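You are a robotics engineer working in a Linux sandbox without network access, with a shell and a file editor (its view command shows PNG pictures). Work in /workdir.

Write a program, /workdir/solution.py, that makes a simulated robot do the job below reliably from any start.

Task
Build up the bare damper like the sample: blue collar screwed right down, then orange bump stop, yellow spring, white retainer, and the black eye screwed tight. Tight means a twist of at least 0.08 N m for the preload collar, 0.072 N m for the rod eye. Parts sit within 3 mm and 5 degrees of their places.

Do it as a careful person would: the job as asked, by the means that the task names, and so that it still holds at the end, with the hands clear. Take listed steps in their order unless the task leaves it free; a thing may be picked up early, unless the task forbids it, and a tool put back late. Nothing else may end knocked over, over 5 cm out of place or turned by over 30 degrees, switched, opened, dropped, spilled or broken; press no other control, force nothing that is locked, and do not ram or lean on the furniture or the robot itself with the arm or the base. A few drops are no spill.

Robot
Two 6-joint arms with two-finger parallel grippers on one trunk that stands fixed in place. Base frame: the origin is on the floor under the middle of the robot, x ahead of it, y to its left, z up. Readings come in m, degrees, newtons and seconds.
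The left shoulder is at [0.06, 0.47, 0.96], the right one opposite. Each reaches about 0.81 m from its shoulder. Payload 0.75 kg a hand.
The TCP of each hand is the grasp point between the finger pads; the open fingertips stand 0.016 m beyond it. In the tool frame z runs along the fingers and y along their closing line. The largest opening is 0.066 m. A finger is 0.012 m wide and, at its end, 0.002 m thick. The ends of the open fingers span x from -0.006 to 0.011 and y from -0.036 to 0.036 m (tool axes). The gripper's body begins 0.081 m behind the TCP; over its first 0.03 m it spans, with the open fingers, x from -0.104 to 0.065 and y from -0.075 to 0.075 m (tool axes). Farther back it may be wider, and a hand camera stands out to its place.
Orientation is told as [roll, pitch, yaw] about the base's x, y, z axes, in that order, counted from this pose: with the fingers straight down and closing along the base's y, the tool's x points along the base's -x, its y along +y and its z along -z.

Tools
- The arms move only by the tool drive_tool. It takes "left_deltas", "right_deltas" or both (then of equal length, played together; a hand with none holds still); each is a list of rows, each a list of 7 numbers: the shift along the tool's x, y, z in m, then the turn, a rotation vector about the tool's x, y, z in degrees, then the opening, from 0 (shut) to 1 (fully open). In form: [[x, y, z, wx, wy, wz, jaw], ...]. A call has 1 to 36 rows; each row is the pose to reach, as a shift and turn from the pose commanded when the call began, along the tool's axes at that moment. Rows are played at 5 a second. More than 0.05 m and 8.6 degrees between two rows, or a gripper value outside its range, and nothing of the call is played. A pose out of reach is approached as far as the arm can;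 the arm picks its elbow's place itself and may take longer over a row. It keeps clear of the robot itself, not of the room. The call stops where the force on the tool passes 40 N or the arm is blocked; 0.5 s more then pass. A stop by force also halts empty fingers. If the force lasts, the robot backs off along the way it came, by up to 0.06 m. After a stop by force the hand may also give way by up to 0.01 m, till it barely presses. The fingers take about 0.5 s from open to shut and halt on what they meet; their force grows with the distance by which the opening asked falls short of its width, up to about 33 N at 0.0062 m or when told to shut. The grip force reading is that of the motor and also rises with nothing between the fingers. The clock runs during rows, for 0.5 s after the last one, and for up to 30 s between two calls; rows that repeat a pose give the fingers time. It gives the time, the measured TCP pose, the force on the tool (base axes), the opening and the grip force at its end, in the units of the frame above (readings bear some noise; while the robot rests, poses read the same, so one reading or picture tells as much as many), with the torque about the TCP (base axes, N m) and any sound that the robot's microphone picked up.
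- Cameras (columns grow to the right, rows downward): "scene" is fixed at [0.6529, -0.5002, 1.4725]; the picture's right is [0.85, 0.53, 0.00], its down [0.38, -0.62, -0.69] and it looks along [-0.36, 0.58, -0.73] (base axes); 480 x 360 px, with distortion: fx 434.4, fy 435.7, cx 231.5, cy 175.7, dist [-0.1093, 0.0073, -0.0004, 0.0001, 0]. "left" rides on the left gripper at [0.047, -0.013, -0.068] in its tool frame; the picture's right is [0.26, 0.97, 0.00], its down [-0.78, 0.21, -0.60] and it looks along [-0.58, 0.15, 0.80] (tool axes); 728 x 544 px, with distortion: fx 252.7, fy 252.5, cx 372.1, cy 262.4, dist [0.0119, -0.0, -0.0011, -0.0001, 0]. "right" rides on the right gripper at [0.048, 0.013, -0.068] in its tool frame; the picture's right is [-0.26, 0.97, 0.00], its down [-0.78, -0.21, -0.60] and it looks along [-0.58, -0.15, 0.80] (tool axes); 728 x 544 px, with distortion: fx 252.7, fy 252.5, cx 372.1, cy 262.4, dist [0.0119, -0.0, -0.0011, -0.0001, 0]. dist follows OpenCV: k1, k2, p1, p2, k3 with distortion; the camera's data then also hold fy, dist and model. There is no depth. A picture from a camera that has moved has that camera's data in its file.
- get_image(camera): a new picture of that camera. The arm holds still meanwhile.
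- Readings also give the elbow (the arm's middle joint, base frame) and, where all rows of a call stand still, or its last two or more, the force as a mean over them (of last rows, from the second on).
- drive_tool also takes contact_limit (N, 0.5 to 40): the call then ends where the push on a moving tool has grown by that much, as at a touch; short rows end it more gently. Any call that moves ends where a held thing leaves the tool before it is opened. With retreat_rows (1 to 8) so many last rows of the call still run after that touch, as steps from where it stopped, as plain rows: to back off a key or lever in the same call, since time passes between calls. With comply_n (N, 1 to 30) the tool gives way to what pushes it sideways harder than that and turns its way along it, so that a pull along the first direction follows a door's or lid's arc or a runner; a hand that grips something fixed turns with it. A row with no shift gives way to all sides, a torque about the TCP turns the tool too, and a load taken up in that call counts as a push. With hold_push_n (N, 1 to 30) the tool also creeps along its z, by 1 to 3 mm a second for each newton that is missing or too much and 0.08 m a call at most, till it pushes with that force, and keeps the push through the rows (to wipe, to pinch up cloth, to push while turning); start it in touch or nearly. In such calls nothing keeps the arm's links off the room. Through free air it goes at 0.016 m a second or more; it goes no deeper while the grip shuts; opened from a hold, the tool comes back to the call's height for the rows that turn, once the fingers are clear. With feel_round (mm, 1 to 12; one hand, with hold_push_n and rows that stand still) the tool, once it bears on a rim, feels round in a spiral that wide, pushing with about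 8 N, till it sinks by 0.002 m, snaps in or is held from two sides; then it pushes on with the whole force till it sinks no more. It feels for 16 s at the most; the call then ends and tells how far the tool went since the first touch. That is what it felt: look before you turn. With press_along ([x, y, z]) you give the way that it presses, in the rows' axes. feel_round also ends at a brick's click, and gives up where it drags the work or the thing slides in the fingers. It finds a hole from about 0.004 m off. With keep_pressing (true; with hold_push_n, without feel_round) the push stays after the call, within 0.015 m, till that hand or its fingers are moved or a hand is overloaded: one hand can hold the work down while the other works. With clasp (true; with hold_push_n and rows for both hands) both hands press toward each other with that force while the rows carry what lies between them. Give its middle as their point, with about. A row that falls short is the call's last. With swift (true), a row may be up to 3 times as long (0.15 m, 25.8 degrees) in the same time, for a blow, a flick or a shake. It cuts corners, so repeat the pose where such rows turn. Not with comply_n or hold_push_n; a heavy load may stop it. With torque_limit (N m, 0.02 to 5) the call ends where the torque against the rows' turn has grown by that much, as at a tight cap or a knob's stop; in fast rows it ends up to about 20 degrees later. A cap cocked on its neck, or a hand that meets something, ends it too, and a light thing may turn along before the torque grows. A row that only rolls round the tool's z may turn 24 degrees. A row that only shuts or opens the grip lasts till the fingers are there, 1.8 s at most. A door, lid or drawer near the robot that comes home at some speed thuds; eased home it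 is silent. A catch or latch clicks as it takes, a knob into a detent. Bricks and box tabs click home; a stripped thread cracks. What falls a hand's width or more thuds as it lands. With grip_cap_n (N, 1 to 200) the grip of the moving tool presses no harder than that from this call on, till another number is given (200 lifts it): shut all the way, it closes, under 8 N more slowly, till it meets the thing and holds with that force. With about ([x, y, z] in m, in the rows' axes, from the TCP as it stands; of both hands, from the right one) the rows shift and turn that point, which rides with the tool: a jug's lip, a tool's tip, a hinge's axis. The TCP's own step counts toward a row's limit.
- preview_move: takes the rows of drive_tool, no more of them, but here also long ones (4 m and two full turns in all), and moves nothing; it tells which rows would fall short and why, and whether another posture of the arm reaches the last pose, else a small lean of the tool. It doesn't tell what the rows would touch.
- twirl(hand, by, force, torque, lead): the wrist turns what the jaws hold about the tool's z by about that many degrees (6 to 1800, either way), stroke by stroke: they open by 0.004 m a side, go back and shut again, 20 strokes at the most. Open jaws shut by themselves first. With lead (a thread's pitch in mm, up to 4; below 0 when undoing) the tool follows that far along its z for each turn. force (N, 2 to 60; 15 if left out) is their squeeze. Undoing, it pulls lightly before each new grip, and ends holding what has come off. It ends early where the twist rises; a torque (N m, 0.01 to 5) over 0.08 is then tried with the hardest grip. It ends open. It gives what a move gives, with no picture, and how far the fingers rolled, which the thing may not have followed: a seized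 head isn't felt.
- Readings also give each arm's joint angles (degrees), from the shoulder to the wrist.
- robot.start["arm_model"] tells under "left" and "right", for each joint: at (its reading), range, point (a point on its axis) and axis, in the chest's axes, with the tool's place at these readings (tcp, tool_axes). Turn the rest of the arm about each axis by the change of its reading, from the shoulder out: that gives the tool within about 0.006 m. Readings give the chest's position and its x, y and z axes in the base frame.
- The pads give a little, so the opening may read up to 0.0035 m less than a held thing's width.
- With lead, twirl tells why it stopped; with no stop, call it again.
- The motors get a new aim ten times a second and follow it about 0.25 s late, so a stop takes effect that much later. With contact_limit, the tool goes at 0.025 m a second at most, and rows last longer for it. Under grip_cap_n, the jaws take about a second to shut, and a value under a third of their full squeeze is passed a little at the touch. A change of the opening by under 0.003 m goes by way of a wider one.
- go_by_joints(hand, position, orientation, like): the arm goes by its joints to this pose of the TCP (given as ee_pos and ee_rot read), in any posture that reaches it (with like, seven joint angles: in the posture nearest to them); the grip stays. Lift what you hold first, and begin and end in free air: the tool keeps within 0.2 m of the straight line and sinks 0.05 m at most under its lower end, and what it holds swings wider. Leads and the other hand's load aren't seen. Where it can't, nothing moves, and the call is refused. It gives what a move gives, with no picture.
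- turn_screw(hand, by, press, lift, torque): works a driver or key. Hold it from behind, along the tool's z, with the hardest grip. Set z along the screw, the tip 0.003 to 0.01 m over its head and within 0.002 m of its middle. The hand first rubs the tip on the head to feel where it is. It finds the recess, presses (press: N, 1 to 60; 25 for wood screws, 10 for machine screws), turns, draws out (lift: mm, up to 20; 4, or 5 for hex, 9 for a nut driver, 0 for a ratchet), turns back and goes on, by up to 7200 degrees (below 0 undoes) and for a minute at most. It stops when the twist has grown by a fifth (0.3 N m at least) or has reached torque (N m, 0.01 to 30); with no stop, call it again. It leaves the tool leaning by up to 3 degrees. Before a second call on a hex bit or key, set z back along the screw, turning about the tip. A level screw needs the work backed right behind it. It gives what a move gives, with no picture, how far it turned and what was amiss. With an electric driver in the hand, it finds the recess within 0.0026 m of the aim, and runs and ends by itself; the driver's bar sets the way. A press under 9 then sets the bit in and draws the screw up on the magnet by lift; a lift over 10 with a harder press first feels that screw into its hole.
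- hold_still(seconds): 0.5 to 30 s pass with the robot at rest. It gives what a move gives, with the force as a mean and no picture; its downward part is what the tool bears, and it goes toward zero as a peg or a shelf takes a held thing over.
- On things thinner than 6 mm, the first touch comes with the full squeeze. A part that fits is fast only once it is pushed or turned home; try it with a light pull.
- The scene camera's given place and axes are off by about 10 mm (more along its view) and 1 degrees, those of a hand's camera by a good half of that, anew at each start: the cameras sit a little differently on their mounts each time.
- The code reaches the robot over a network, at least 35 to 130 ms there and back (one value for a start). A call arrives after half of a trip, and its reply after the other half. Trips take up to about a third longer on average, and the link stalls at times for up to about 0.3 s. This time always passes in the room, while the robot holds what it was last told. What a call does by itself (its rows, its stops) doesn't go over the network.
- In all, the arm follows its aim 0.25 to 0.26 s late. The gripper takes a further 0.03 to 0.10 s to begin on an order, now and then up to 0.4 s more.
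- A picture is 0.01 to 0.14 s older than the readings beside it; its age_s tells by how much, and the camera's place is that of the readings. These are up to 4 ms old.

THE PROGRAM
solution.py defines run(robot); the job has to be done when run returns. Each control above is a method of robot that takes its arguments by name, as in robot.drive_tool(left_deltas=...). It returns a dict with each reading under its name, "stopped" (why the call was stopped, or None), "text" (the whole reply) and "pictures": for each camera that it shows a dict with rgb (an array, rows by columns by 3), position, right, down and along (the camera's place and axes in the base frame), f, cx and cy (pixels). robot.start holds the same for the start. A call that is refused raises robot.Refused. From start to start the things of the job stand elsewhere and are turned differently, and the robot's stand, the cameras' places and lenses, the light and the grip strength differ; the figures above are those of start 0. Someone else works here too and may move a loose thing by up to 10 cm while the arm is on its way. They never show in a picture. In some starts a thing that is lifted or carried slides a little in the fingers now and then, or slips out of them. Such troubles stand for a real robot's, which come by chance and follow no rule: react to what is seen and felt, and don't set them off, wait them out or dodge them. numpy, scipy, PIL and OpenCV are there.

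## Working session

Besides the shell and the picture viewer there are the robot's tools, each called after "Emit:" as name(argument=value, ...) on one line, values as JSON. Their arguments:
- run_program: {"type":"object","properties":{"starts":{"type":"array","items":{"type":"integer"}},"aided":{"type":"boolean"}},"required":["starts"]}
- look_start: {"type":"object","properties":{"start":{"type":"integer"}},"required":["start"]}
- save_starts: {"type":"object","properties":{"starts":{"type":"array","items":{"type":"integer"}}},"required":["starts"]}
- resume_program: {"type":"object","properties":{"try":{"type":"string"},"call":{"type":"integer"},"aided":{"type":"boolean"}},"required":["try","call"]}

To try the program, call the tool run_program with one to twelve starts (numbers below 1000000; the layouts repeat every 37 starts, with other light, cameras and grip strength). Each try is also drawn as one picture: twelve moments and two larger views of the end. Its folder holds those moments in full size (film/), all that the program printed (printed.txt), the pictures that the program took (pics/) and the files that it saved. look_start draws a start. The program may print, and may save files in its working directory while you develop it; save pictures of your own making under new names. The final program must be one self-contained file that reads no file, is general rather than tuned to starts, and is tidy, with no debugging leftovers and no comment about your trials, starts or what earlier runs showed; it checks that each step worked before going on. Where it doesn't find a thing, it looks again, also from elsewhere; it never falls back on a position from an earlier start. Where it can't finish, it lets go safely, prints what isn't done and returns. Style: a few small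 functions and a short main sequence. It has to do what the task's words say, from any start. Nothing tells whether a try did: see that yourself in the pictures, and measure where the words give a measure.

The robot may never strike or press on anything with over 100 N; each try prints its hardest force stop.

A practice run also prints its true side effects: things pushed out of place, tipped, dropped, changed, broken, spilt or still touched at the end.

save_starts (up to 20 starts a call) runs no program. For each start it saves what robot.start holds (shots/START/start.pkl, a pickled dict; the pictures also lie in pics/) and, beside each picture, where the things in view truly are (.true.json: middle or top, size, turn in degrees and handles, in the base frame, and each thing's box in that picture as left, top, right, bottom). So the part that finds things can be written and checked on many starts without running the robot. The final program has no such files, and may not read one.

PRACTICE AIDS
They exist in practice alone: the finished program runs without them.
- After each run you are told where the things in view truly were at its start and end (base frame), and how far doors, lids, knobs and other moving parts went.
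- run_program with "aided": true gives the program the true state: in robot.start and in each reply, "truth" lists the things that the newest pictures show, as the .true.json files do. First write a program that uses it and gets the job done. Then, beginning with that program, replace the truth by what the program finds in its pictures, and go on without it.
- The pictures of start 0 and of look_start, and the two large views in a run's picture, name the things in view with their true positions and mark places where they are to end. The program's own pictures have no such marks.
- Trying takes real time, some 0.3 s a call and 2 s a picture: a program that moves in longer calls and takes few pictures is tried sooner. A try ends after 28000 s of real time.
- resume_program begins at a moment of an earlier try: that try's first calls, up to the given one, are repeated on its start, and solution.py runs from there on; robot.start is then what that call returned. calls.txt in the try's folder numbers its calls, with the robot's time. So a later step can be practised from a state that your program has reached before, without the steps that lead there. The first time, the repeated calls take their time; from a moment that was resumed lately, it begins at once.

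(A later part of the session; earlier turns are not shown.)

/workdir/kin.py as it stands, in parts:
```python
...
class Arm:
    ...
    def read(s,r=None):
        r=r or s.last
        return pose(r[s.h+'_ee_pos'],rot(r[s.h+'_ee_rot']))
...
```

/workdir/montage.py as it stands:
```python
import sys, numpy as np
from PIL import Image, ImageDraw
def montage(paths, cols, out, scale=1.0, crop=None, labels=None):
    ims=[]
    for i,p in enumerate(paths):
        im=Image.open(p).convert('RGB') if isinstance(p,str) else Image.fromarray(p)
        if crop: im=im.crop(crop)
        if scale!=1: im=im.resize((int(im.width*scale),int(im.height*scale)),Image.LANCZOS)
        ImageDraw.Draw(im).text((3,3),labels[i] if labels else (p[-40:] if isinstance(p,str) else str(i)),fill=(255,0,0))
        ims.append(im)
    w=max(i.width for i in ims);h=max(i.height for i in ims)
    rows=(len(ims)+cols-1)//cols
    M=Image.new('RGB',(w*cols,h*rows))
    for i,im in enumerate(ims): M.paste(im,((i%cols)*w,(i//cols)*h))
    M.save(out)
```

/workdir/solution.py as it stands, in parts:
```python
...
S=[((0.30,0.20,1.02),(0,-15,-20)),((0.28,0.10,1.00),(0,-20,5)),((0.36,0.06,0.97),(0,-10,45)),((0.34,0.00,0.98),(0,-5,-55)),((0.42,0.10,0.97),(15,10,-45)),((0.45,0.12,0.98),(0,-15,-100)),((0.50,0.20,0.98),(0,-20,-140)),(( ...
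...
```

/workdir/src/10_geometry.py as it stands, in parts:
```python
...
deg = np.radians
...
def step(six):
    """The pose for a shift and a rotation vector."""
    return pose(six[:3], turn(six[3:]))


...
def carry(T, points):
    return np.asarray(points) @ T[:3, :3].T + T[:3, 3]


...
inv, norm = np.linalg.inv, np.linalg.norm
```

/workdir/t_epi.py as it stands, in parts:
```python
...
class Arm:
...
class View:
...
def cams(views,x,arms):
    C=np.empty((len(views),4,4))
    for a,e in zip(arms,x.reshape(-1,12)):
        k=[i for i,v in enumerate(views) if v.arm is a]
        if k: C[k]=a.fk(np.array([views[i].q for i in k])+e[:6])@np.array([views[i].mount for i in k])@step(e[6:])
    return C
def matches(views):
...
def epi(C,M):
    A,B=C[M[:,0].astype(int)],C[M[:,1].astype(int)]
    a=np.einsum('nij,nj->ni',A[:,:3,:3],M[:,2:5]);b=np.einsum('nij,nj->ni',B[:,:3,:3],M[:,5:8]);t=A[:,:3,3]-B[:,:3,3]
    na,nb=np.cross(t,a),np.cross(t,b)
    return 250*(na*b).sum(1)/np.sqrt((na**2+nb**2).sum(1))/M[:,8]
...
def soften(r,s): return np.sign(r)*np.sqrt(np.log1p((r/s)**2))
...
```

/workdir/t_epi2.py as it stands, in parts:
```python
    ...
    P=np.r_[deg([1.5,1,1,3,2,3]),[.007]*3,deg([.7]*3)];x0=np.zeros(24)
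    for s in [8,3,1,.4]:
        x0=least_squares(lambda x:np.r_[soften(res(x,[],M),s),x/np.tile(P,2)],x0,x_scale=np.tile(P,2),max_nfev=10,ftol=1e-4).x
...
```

```bash
cd /workdir; cat > logs.py <<'EOF'
import pickle,glob,numpy as np
from PIL import Image
np.set_printoptions(precision=3,suppress=True,linewidth=200)
def load(run):
    """list of (name,kw,reply) with rgb restored"""
    L=pickle.load(open(f'/workdir/runs/{run}/log.pkl','rb'))
    files=[f for f in sorted(glob.glob(f'/workdir/runs/{run}/pics/*.png'),key=lambda f:int(f.split('/')[-1].split('_')[0])) if not f.split('/')[-1].startswith('000')]
    G=[e for e in L if e[0]=='get_image'];files=files[len(files)-len(G):]
    for e,f in zip(G,files):
        c=e[1]['camera'];assert c in f
        e[2]['pictures'][c]['rgb']=np.array(Image.open(f).convert('RGB'));e[2]['file']=f
    return L
def shots(L):
    last=L[0][2];out=[]
    for n,kw,r in L:
        if n=='get_image': out.append((kw['camera'],last,r['pictures'][kw['camera']],r.get('truth')))
        elif n!='note' and 'time' in r: last=r
    return out
SURVEY=[f'008_start{i}' for i in [0,1,2,3,5,7,9,17,20,28]]
EOF
cat > t_survey.py <<'EOF'
from t_epi import *
import logs
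from montage import montage
out={};ims=[]
PRIOR=np.tile(np.r_[deg([1.5,1,1,3,2,3]),[.007]*3,deg([.7]*3)],2)
for run in logs.SURVEY:
    L=logs.load(run);start=L[0][2]
    arms=[Arm(start,'right'),Arm(start,'left')]
    vs=[View(arms[h=='left'],r,p) for h,r,p,_ in logs.shots(L)];comp=[]
    for a in arms:
        c=np.sort([v.rgb.mean(2) for v in vs if v.arm is a],axis=0)[-1];comp.append(c)
        m=cv2.erode((c>140).astype(np.uint8),np.ones((13,13)))
        for v in vs:
            if v.arm is a: v.mask=m
    M=matches(vs);M=M[norm(M[:,2:5]-M[:,5:8],axis=1)>.02];x=np.zeros(24)
    for s in [8,3,1,.4,.25]:
        x=least_squares(lambda x:np.r_[soften(epi(cams(vs,x,arms),M),s),x/PRIOR],x,x_scale=PRIOR,max_nfev=10,ftol=1e-4).x
    e=epi(cams(vs,x,arms),M)
    print(run,len(M),'inl',(abs(e)<1).mean().round(2),'med',np.median(abs(e)).round(2))
    for y in x.reshape(2,12): print('   ',np.degrees(y[:6]).round(2),(y[6:9]*1000).round(1),np.degrees(y[9:]).round(2))
    out[run]=(x,M,comp);ims+=[c.astype(np.uint8) for c in comp]
pickle.dump(out,open('survey.pkl','wb'))
montage(ims,5,'view/m1.png',.5)
EOF
python t_survey.py
```

```text
008_start0 2836 inl 0.45 med 2.67
    [ 0.71  0.03  0.33 -1.87 -0.04  2.38] [10.5 -2.1  0.1] [ 0.14 -0.1   0.06]
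    [ 1.44  0.19  0.21 -4.05  0.15  0.24] [-2.6 -2.6 -1.8] [0.19 0.31 0.26]
008_start1 2229 inl 0.4 med 6.3
    [ 1.69 -0.03  0.12 -3.19 -2.69 -1.35] [-0.6 -3.2  4.2] [-0.37 -0.02 -0.35]
    [ 0.78  0.34 -0.59 -3.81  1.23 -3.1 ] [ -5.4  -0.9 -11. ] [0.22 0.11 0.33]
008_start2 2403 inl 0.52 med 0.64
    [-0.66 -0.16  0.49 -0.58  0.92  2.41] [ 0.1 -0.6  3.1] [-0.35 -0.24  0.07]
    [-1.45 -0.48  0.41  5.38 -1.38  1.14] [ 0.7  3.6 -1.2] [-0.78  0.31  0.26]
008_start3 2587 inl 0.44 med 3.16
    [-1.87  0.02 -0.72  2.49  2.27  0.87] [-1.2  4.5  5.3] [-0.13 -0.05  0.03]
    [ 0.15 -0.13 -0.03  1.91 -2.15  2.16] [-0.5  2.7 -2.4] [-0.07 -0.05 -0.1 ]
008_start5 2899 inl 0.38 med 7.2
    [ 0.71 -0.14 -0.03 -0.83 -0.13  0.1 ] [2.4 0.3 4.5] [-0.38  0.08  0.02]
    [-1.07 -0.48  0.36  1.96  1.09 -1.63] [-3.4 -1.6 11.8] [ 0.25 -0.14  0.45]
008_start7 2361 inl 0.42 med 6.17
    [-1.15 -0.66  0.11  1.95  1.02 -1.65] [-7.6 -0.8  3.4] [-0.15 -0.1  -0.05]
    [-0.3  -0.37 -0.03  1.36 -0.43 -1.79] [-0.2 -3.4  5.4] [-0.49 -0.44 -0.23]
008_start9 2480 inl 0.4 med 8.41
    [-0.84 -0.35 -0.01  2.05  0.3   0.77] [ 0.6  4.3 10.7] [-0.38  0.02  0.06]
    [-1.19 -0.31 -0.17  3.11  0.14 -0.9 ] [1.8 0.7 0. ] [-0.24 -0.03 -0.08]
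008_start17 2486 inl 0.39 med 4.42
    [ 0.59 -0.05  0.41 -2.71  0.77 -1.95] [-1.2  5.  12.7] [0.82 0.3  0.13]
    [ 1.08  0.61 -0.48 -2.11 -2.14 -4.86] [ 1.2 -5.9 -0.4] [-0.01 -0.5   0.  ]
008_start20 2527 inl 0.42 med 5.01
    [ 0.84  0.43 -0.21 -1.49 -0.61  1.34] [-0.9  0.5 -9. ] [0.16 0.11 0.21]
    [ 1.13  0.65 -0.36 -3.73  0.78  1.35] [-3.5  1.6  2.6] [-0.45 -0.52 -0.4 ]
008_start28 2923 inl 0.39 med 5.69
    [ 0.44 -0.05 -0.3   1.1  -0.46 -1.62] [-1.5 -4.5  0.5] [0.04 0.04 0.04]
    [ 0.81  0.58 -0.65 -3.17  0.06  2.79] [  2.9  -4.2 -10.2] [-0.78  0.32  0.06]Traceback (most recent call last):
  File "/workdir/t_survey.py", line 23, in <module>
    montage(ims,5,'view/m1.png',.5)
    ~~~~~~~^^^^^^^^^^^^^^^^^^^^^^^^
  File "/workdir/montage.py", line 9, in montage
    ImageDraw.Draw(im).text((3,3),labels[i] if labels else (p[-40:] if isinstance(p,str) else str(i)),fill=(255,0,0))
    ~~~~~~~~~~~~~~~~~~~~~~~^^^^^^^^^^^^^^^^^^^^^^^^^^^^^^^^^^^^^^^^^^^^^^^^^^^^^^^^^^^^^^^^^^^^^^^^^^^^^^^^^^^^^^^^^^
    ink = getink(fill)
    ink, fill_ink = self._getink(fill)
                    ~~~~~~~~~~~~^^^^^^
    result_ink = self.draw.draw_ink(ink)
TypeError: color must be int or single-element tuple
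```

View /workdir/view/m1.png

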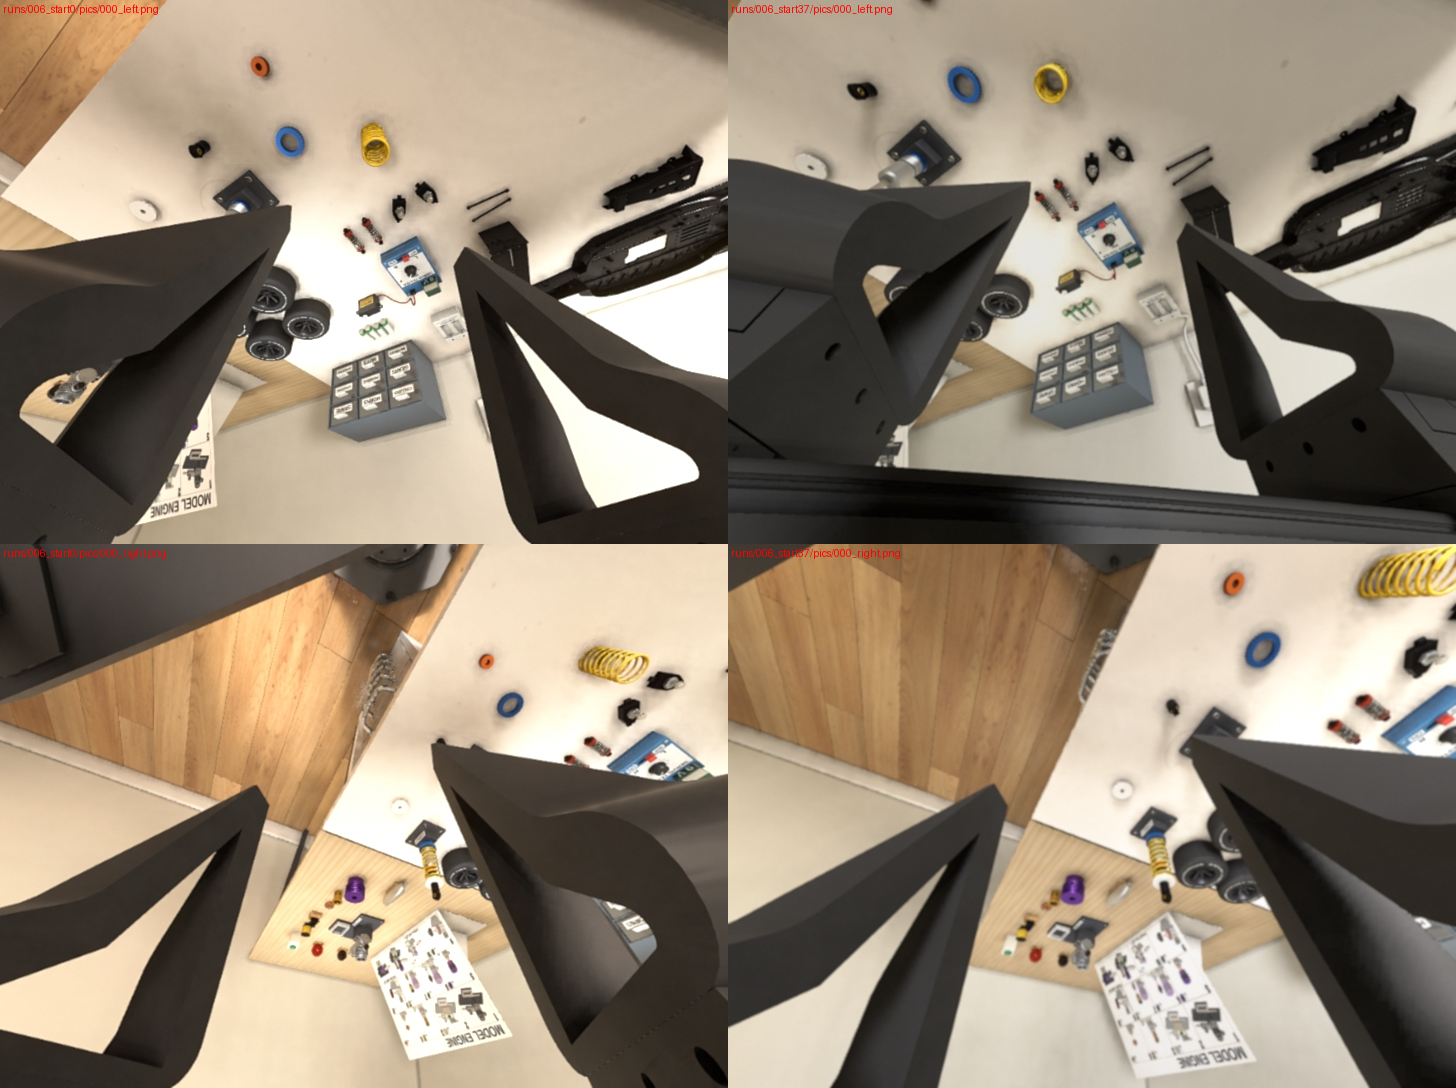

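```bash
cd /workdir; sed -i "s/else Image.fromarray(p)$/else Image.fromarray(p).convert('RGB')/" montage.py; python -c "
import pickle,numpy as np
from montage import *
o=pickle.load(open('survey.pkl','rb'))
montage([c.astype(np.uint8) for r in o.values() for c in r[2]],5,'view/m1.png',.45)
montage([c.astype(np.uint8) for r in list(o.values())[:2] for c in r[2]],2,'view/m2.png',2.5,crop=(210,160,530,330))
"
```

```text
(no output)
```

View /workdir/view/m1.png

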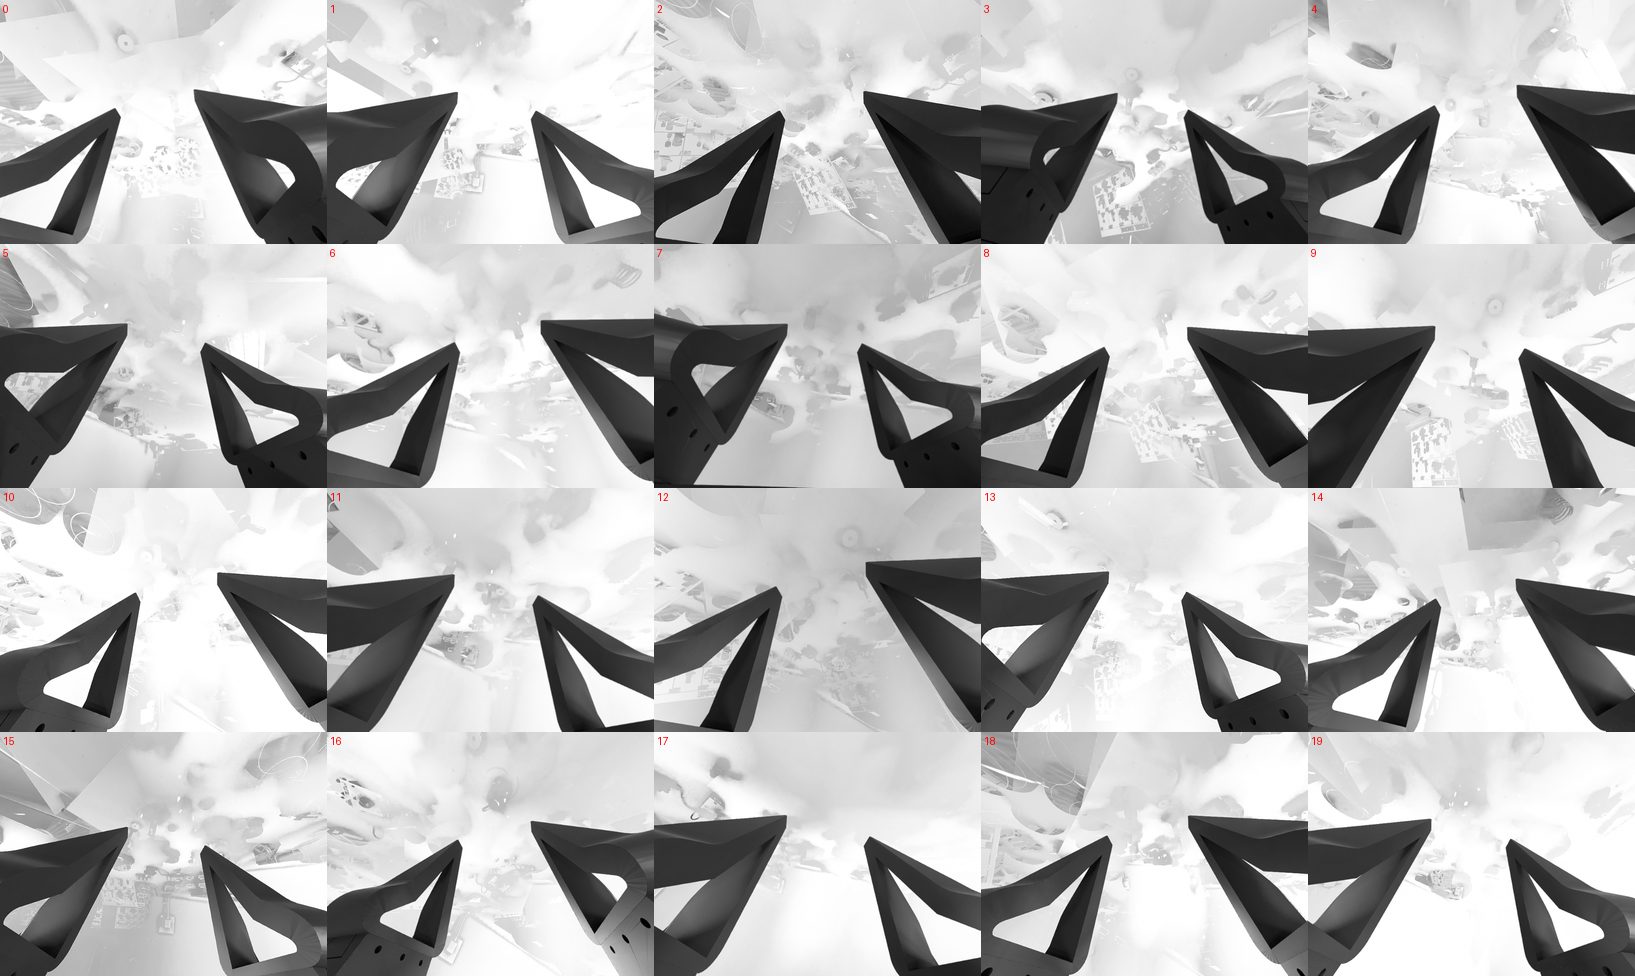

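View /workdir/view/m2.png

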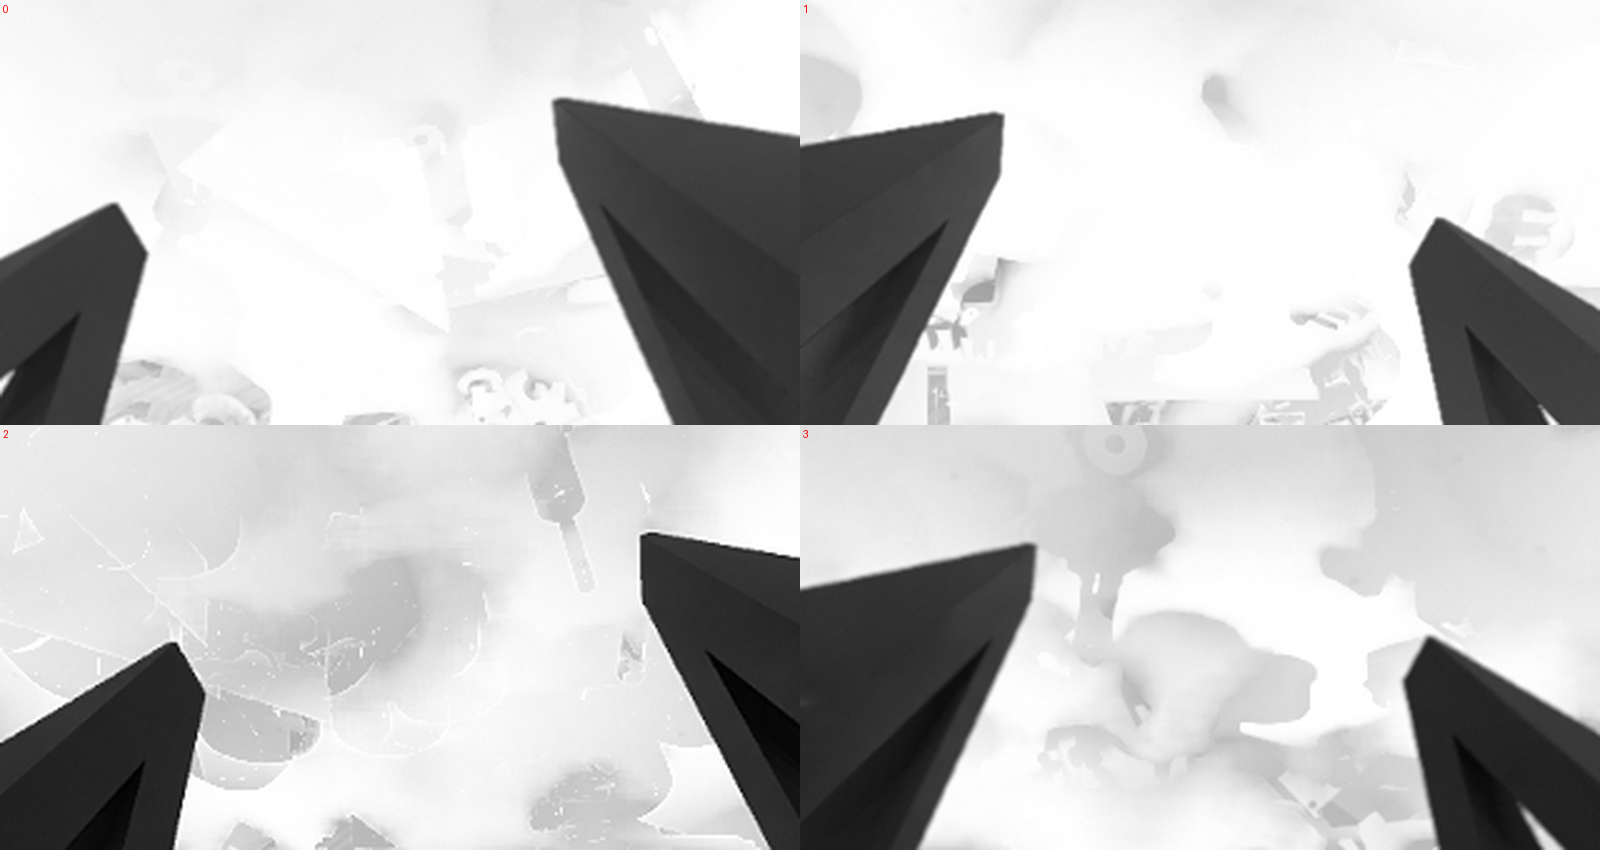

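```bash
cd /workdir; cat > t_finger.py <<'EOF'
from t_epi import *
import logs
from montage import montage
o=pickle.load(open('survey.pkl','rb'))
PRIOR=np.tile(np.r_[deg([1.5,1,1,3,2,3]),[.007]*3,deg([.7]*3)],2)
D=[]
for run,(x,M,comp) in o.items():
    L=logs.load(run);start=L[0][2]
    arms=[Arm(start,'right'),Arm(start,'left')];S=logs.shots(L)
    vs=[View(arms[h=='left'],r,p) for h,r,p,_ in S]
    r=least_squares(lambda x:np.r_[soften(epi(cams(vs,x,arms),M),.4),x/PRIOR],x,x_scale=PRIOR,max_nfev=10,ftol=1e-4)
    U=np.linalg.cholesky(r.jac.T@r.jac).T*.5
    cam=[]
    for k,a in enumerate(arms):
        big=cv2.resize(comp[k].astype(np.float32),None,fx=3,fy=3,interpolation=cv2.INTER_CUBIC)<135
        sd=(ndimage.distance_transform_edt(~big)-ndimage.distance_transform_edt(big))/3
        mount=np.mean([v.mount for v in vs if v.arm is a],0);w=np.mean([s[1][a.name+'_grip_width'] for s in S])
        cam.append((sd,mount,vs[0].K,vs[0].dist,w))
    D.append((r.x,U,cam,comp))
print([d[2][0][4].round(4) for d in D]);print(D[0][2][0][1],D[1][2][0][1])
def model(m,w):
    m=m/1000
    B=m[0:3];A=np.r_[m[3:5],-.02];C=np.array([B[0]-.001,m[5],m[6]]);Dd=np.array([m[7],m[5],m[6]]);E=np.array([m[8],m[9],-.04])
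    P=np.vstack([np.linspace(B,A,12)[1:],np.linspace(C,Dd,10)[1:-1],np.linspace(Dd,E,14)[1:]])+[0,w/2,0]
    return np.vstack([P,P*[1,-1,1]])
def px(P,c,e): return cv2.projectPoints(carry(inv(c[1]@step(e[6:])),P),np.zeros(3),np.zeros(3),c[2],c[3])[0][:,0]
def fres(m,c,e):
    uv=px(model(m,c[4]),c,e)*3+1;return ndimage.map_coordinates(c[0],uv.T[::-1],order=1,mode='nearest')
m0=np.array([7.5,1.5,16,15.5,14,0,16,-2.8,-11.8,0])
def res(y,s):
    m=y[:10];out=[(m-m0)/5]
    for d,x in zip(D,y[10:].reshape(-1,24)):
        out.append(d[1]@(x-d[0]))
        for k in range(2): out.append(soften(fres(m,d[2][k],x[12*k:12*k+12]),s)*.7)
    return np.concatenate(out)
y=np.r_[m0,np.concatenate([d[0] for d in D])]
for s in [3,1,.4]:
    r=least_squares(res,y,args=(s,),x_scale=np.r_[np.ones(10),np.tile(PRIOR,len(D))],max_nfev=12,diff_step=None);y=r.x
    print(y[:10].round(2),r.cost)
ims=[]
for d,x in zip(D,y[10:].reshape(-1,24)):
    print('chi2',((d[1]@(x-d[0]))**2).sum().round(1))
    for k in range(2):
        e=x[12*k:12*k+12];f=fres(y[:10],d[2][k],e);de=e-d[0][12*k:12*k+12]
        print('  ',np.degrees(e[:6]).round(2),(e[6:9]*1000).round(1),np.degrees(e[9:]).round(2),'d',(de[6:9]*1000).round(1),'rms',f.std().round(2),f.mean().round(2))
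EOF
time python t_finger.py
```

```text
[np.float64(0.0659), np.float64(0.066), np.float64(0.066), np.float64(0.066), np.float64(0.0662), np.float64(0.0661), np.float64(0.066), np.float64(0.066), np.float64(0.066), np.float64(0.0661)]
[[-0.256 -0.776 -0.576  0.048]
 [ 0.967 -0.205 -0.153  0.013]
 [ 0.    -0.596  0.803 -0.067]
 [ 0.     0.     0.     1.   ]] [[-0.257 -0.776 -0.576  0.048]
 [ 0.967 -0.206 -0.153  0.013]
 [ 0.    -0.596  0.803 -0.067]
 [ 0.     0.     0.     1.   ]]
[  7.68   0.78  20.05  17.34  13.23   0.47  17.72  -1.89 -20.42   5.01] 186.8436887342101
[  8.13   0.3   19.3   17.28  13.53   0.3   17.22  -1.58 -20.47   5.07] 329.90348769332934
[  8.31   0.05  18.98  17.26  13.52   0.07  16.75  -1.3  -20.16   4.88] 511.2015875637287
chi2 15.0
   [ 0.76  0.09  0.31 -1.91 -0.08  2.49] [ 9.6 -2.   0.6] [ 0.16 -0.   -0.01] d [-0.8  0.2  0.5] rms 0.32 0.12
   [ 1.45  0.16  0.09 -4.04  0.26 -0.54] [-2.5 -3.7 -0.9] [ 0.2   0.72 -0.34] d [ 0.2 -1.2  1.1] rms 0.51 0.23
chi2 43.5
   [ 1.84 -0.12  0.39 -3.28 -2.99 -1.45] [-0.3 -4.6  4.7] [-0.49 -0.19 -0.16] d [ 0.2 -1.4  0.3] rms 0.38 -0.2
   [ 0.64  0.36 -0.39 -3.82  1.08 -3.96] [ -4.1  -2.4 -11.3] [ 0.02  0.34 -0.28] d [ 1.3 -1.5 -0.3] rms 0.54 0.3
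chi2 11.8
   [-0.66 -0.24  0.55 -0.6   0.85  2.08] [-0.5 -0.1  3. ] [-0.33 -0.31  0.28] d [-0.5  0.7 -0.2] rms 0.31 0.0
   [-1.48 -0.29  0.23  5.37 -1.32  1.37] [ 1.1  4.4 -3. ] [-0.83  0.2   0.43] d [ 0.4  0.7 -1.6] rms 0.29 0.02
chi2 32.4
   [-2.03  0.11 -1.11  2.55  2.64  0.31] [-1.   5.7  3.7] [-0.12 -0.29  0.4 ] d [ 0.1  1.2 -1.5] rms 3.61 2.49
   [ 0.24 -0.04 -0.03  1.86 -2.29  1.95] [-2.7  5.9 -5.4] [-0.01  0.27 -0.35] d [-2.5  3.2 -3. ] rms 0.39 -0.03
chi2 3.8
   [ 0.66 -0.13 -0.12 -0.82 -0.05  0.44] [2.1 0.7 3.3] [-0.38  0.31 -0.27] d [-0.4  0.3 -1. ] rms 0.29 -0.02
   [-1.06 -0.44  0.3   1.95  1.12 -2.29] [-3.9 -0.2 10.8] [ 0.26  0.25 -0.08] d [-0.5  1.4 -1. ] rms 0.3 -0.02
chi2 3.7
   [-1.14 -0.54  0.01  1.94  1.02 -1.73] [-7.4  1.   1.6] [-0.09 -0.15 -0.01] d [ 0.2  1.7 -1.8] rms 1.56 0.13
   [-0.34 -0.37 -0.11  1.38 -0.36 -2.21] [-0.2 -2.9  4.7] [-0.46 -0.21 -0.56] d [-0.   0.6 -0.7] rms 0.32 0.04
chi2 7.7
   [-0.94 -0.39 -0.12  2.1   0.48 -0.02] [ 0.3  4.  10.4] [-0.41 -0.33  0.64] d [-0.3 -0.3 -0.4] rms 0.52 0.14
   [-1.12 -0.18 -0.26  3.1   0.15 -1.72] [ 0.9  1.8 -1.7] [-0.25  0.52 -0.75] d [-0.9  0.9 -1.6] rms 0.26 -0.02
chi2 14.6
   [ 0.66 -0.48  0.74 -2.66  0.68 -3.06] [-0.7  1.4 16.3] [ 0.69 -0.32  1.04] d [ 0.6 -3.   2.9] rms 28.56 2.62
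   [ 0.97  0.97 -0.38 -2.13 -2.36 -5.32] [ 1.7 -6.8 -3.5] [-0.23 -0.23 -0.41] d [ 0.4 -0.7 -3. ] rms 0.54 -0.18
chi2 15.6
   [ 0.85  0.35 -0.04 -1.5  -0.71  0.57] [ 0.3 -0.3 -8.1] [ 0.13 -0.36  0.8 ] d [ 1.2 -0.9  1. ] rms 0.37 0.05
   [ 1.11  0.52 -0.25 -3.73  0.75  1.16] [-4.6 -0.5  4.2] [-0.52 -0.33 -0.55] d [-1.1 -2.1  1.6] rms 0.3 -0.01
chi2 48.2
   [ 0.61 -0.05 -0.2   1.08 -0.67 -2.93] [ 0.7  0.5 -0.8] [ 0.26 -0.8   1.14] d [ 2.3  5.2 -1.3] rms 4.99 -0.35
   [ 0.62  0.75 -1.05 -3.11  0.4   7.59] [  7.5  -1.7 -12.1] [-0.73 -2.61  3.95] d [ 4.7  2.6 -2. ] rms 14.37 4.38
real	0m29.722s
user	0m34.261s
sys	0m0.736s
```

```bash
cd /workdir; python - <<'EOF'
s=open('t_finger.py').read()
s=s.replace("""<135
""","""<135
        lab=ndimage.label(~big)[0];big=lab!=np.bincount(lab[~big]).argmax()
""")
s=s.replace("C=np.array([B[0]-.001,m[5],m[6]]);Dd=np.array([m[7],m[5],m[6]]);E=np.array([m[8],m[9],-.04])","B=np.r_[m[0:2],.016];C=np.array([.007,m[5],.016]);Dd=np.array([m[7],m[5],.016]);E=np.array([m[8],m[9],-.025])")
s=s.replace("-2.8,-11.8,0]","-2.0,-15,3]")
s=s.replace("for s in [3,1,.4]:","for s in [8,3,1,.4]:")
s+="""
pickle.dump({run:x for run,x in zip(o,y[10:].reshape(-1,24))},open('survey_x.pkl','wb'))
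"""
open('t_finger.py','w').write(s)
EOF
python t_finger.py | tail -34
cat > t_ortho.py <<'EOF'
from t_epi import *
import logs,warnings
from montage import montage
warnings.simplefilter('ignore')
o=pickle.load(open('survey.pkl','rb'));X=pickle.load(open('survey_x.pkl','rb'));ims=[]
gx,gy=np.meshgrid(np.arange(.68,.18,-.001),np.arange(.35,-.4,-.001),indexing='ij')
for run in list(o)[:6]:
    L=logs.load(run);start=L[0][2]
    arms=[Arm(start,'right'),Arm(start,'left')]
    vs=[View(arms[h=='left'],r,p) for h,r,p,_ in logs.shots(L)];C=cams(vs,X[run],arms);S=[]
    for v,c in zip(vs,C):
        m=cv2.erode((o[run][2][v.arm is arms[1]]>140).astype(np.uint8),np.ones((7,7)))
        P=carry(inv(c),np.stack([gx,gy,gx*0+.757],-1));n=P[...,:2]/np.maximum(P[...,2:],1e-3);r2=(n**2).sum(-1,keepdims=True)
        uv=(n*(1+v.dist[0]*r2)+v.dist[2]*np.stack([2*n[...,0]*n[...,1],r2[...,0]+2*n[...,1]**2],-1))*np.diag(v.K)[:2]+v.K[:2,2]
        im=np.where(m[...,None]>0,v.rgb,np.nan).astype(np.float32)
        w=cv2.remap(im,uv.astype(np.float32),None,cv2.INTER_LINEAR,borderValue=(np.nan,)*3)
        w[norm(P,axis=-1)>.42]=np.nan
        S.append(w)
    ims.append(np.nan_to_num(np.nanmedian(S,0)).astype(np.uint8))
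montage(ims,2,'view/m1.png',1)
EOF
python t_ortho.py
```

```text
[  9.41  -0.4   16.    17.47  12.88  -0.14  16.    -1.2  -16.14   4.11] 83.53933760319819
[  9.38  -0.27  16.    17.32  13.22  -0.16  16.    -1.11 -15.74   3.89] 185.67823300668067
[  9.62  -0.33  16.    17.55  13.23  -0.26  16.    -0.75 -14.96   3.55] 326.37007198779264
[  9.79  -0.39  16.    17.82  12.86  -0.44  16.    -0.49 -14.33   3.19] 508.00151027923516
chi2 25.1
   [ 0.79  0.11  0.26 -1.94 -0.07  2.45] [ 9.3 -2.4  1. ] [ 0.13 -0.04  0.02] d [-1.1 -0.3  1. ] rms 0.34 0.08
   [ 1.48  0.13  0.13 -4.07  0.21 -0.53] [-2.2 -4.1 -0.4] [ 0.18  0.7  -0.35] d [ 0.5 -1.6  1.6] rms 0.49 0.21
chi2 44.1
   [ 1.85 -0.06  0.31 -3.29 -2.93 -1.45] [-0.5 -4.9  4.9] [-0.47 -0.22 -0.14] d [ 0.  -1.7  0.5] rms 0.36 -0.08
   [ 0.69  0.34 -0.34 -3.83  1.02 -4.44] [ -4.6  -2.6 -10.6] [ 0.04  0.66 -0.7 ] d [ 0.8 -1.7  0.4] rms 0.96 0.46
chi2 15.6
   [-0.64 -0.24  0.58 -0.62  0.81  2.04] [-0.6 -0.5  3.4] [-0.36 -0.34  0.33] d [-0.7  0.3  0.3] rms 0.35 0.04
   [-1.47 -0.32  0.27  5.36 -1.35  1.27] [ 1.1  3.8 -2.5] [-0.85  0.26  0.34] d [ 0.5  0.  -1. ] rms 0.3 -0.1
chi2 24.5
   [-2.01  0.11 -1.08  2.54  2.61  0.31] [-1.1  5.2  3.9] [-0.16 -0.31  0.42] d [ 0.   0.6 -1.3] rms 3.68 2.54
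   [ 0.24 -0.06 -0.    1.86 -2.29  1.89] [-2.5  5.3 -4.9] [-0.04  0.28 -0.38] d [-2.2  2.6 -2.6] rms 0.37 0.02
chi2 4.1
   [ 0.7  -0.13 -0.12 -0.84 -0.06  0.45] [1.9 0.2 3.7] [-0.39  0.3  -0.27] d [-0.5 -0.2 -0.6] rms 0.29 -0.09
   [-1.04 -0.42  0.29  1.94  1.11 -2.29] [-3.7 -0.7 11.1] [ 0.25  0.26 -0.09] d [-0.3  0.9 -0.6] rms 0.34 -0.05
chi2 3.6
   [-1.14 -0.53  0.02  1.94  1.02 -1.73] [-7.6  0.5  1.9] [-0.14 -0.14 -0.  ] d [ 0.   1.2 -1.4] rms 0.35 -0.05
   [-0.32 -0.39 -0.07  1.36 -0.39 -2.3 ] [-0.  -3.4  5.1] [-0.51 -0.19 -0.62] d [ 0.1  0.2 -0.3] rms 0.38 -0.01
chi2 9.3
   [-0.92 -0.41 -0.1   2.09  0.46 -0.05] [ 0.2  3.3 10.9] [-0.46 -0.36  0.68] d [-0.4 -1.   0.1] rms 0.53 -0.08
   [-1.1  -0.16 -0.28  3.08  0.14 -1.76] [ 1.1  1.4 -1.3] [-0.28  0.54 -0.79] d [-0.7  0.5 -1.2] rms 0.28 0.09
chi2 14.2
   [ 0.66 -0.44  0.72 -2.66  0.68 -2.39] [-1.1  1.6 16.1] [0.68 0.07 0.51] d [ 0.2 -2.8  2.8] rms 27.57 3.69
   [ 0.97  0.92 -0.38 -2.13 -2.34 -5.47] [ 1.8 -7.  -3.1] [-0.22 -0.18 -0.52] d [ 0.5 -1.  -2.6] rms 0.44 -0.18
chi2 14.0
   [ 0.87  0.34 -0.02 -1.51 -0.73  0.51] [ 0.3 -0.7 -7.5] [ 0.12 -0.41  0.87] d [ 1.2 -1.3  1.6] rms 0.31 0.0
   [ 1.13  0.54 -0.26 -3.75  0.75  1.12] [-4.4 -0.9  4.6] [-0.53 -0.3  -0.58] d [-0.9 -2.5  2. ] rms 0.33 0.08
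chi2 76.9
   [ 0.69 -0.13 -0.    1.08 -0.85 -1.41] [-0.3  1.6  0.2] [ 0.34  0.12 -0.07] d [ 1.3  6.3 -0.3] rms 0.78 0.53
   [ 0.53  0.79 -1.14 -3.07  0.52  8.06] [  7.9  -2.4 -12.2] [-0.76 -2.9   4.34] d [ 5.   1.8 -2.1] rms 14.92 4.25
```

View /workdir/view/m1.png

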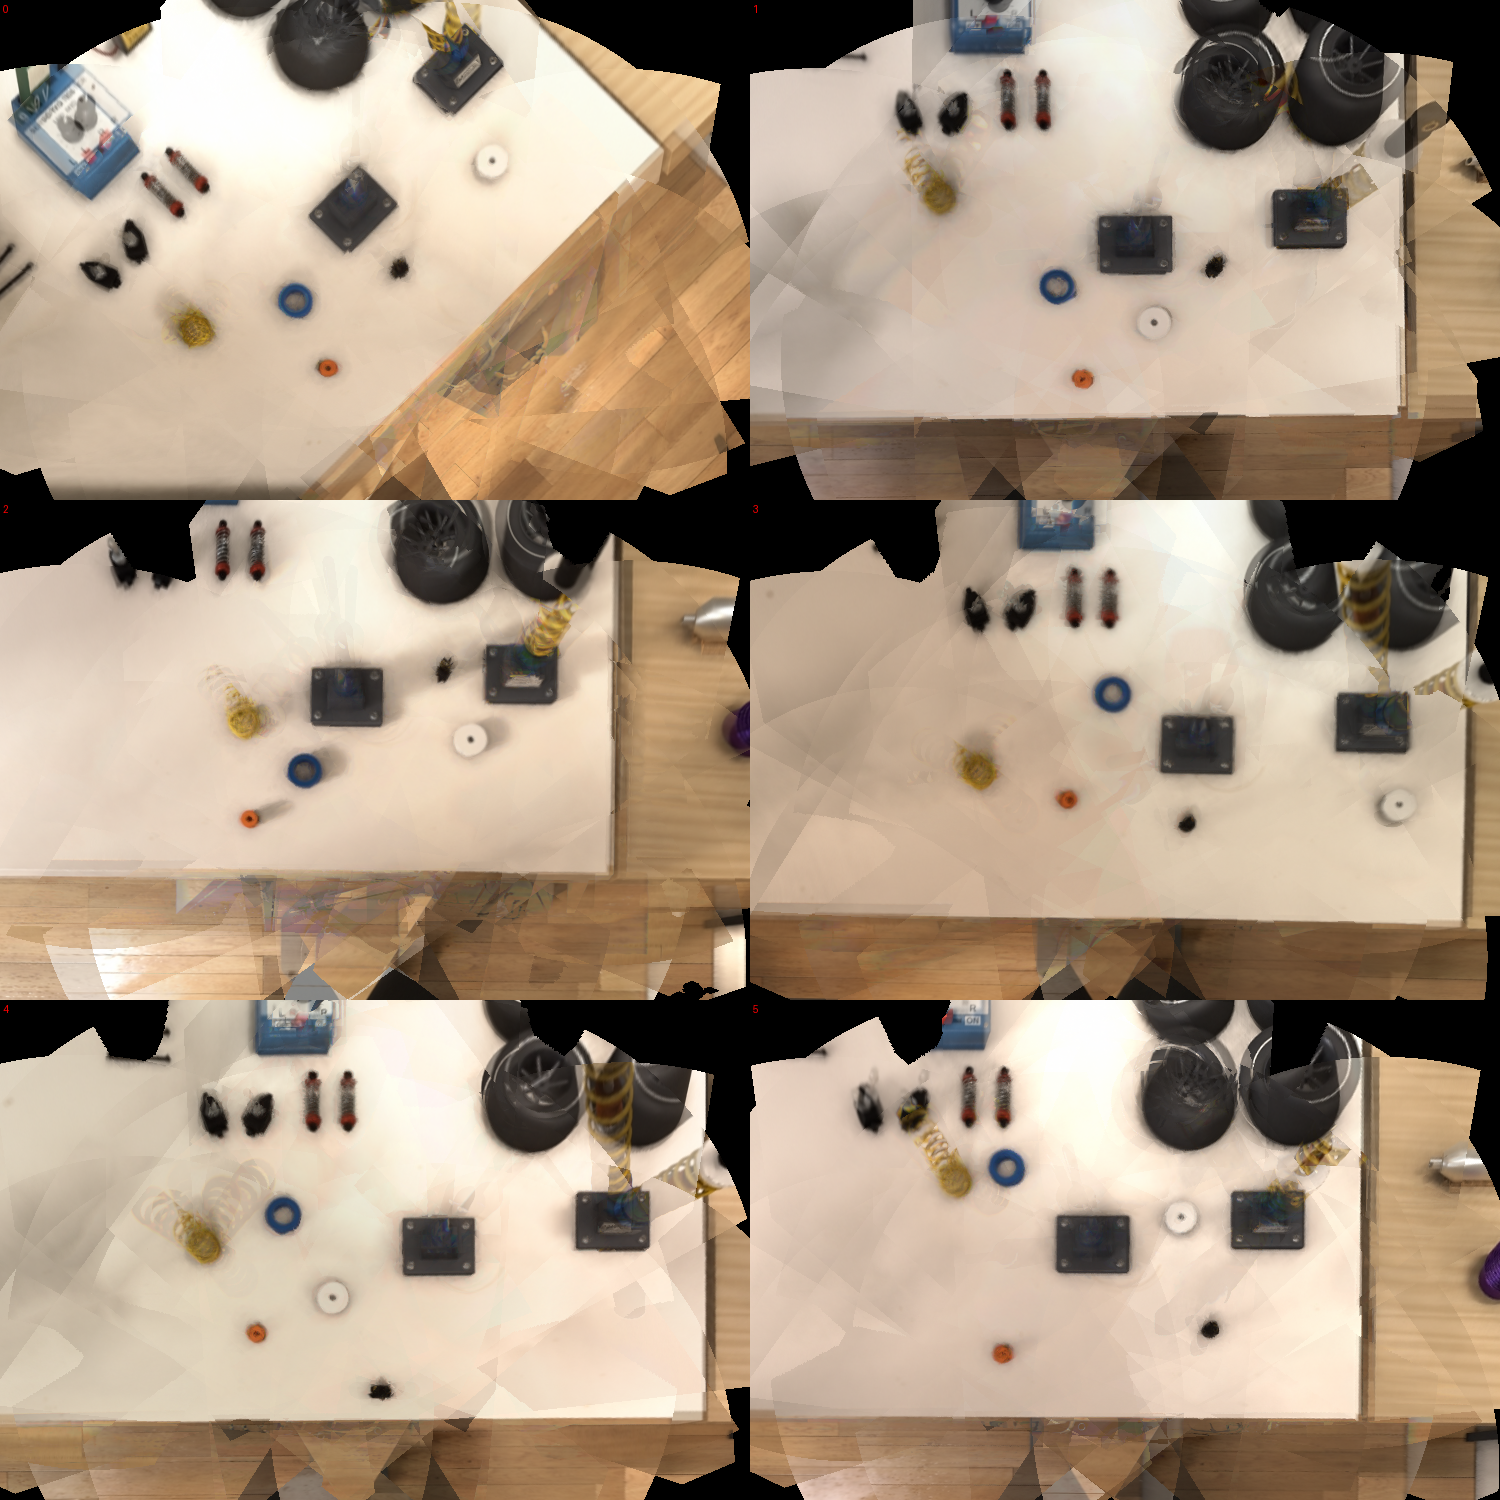

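```bash
cd /workdir; cat >> t_finger.py <<'EOF'
for i,k in [(3,0),(7,0),(9,1),(9,0)]:
    d=D[i];e=y[10:].reshape(-1,24)[i][12*k:12*k+12];c=d[2][k]
    im=cv2.cvtColor(d[3][k].astype(np.uint8),cv2.COLOR_GRAY2RGB);im[...,2]=np.where(c[0][1::3,1::3]<0,150,im[...,2])
    for u in px(model(y[:10],c[4]),c,e): cv2.circle(im,tuple(u.round().astype(int)),2,(255,0,0),-1)
    ims.append(im)
montage(ims,2,'view/m1.png',.8)
EOF
python t_finger.py >/dev/null
```

```text
(no output)
```

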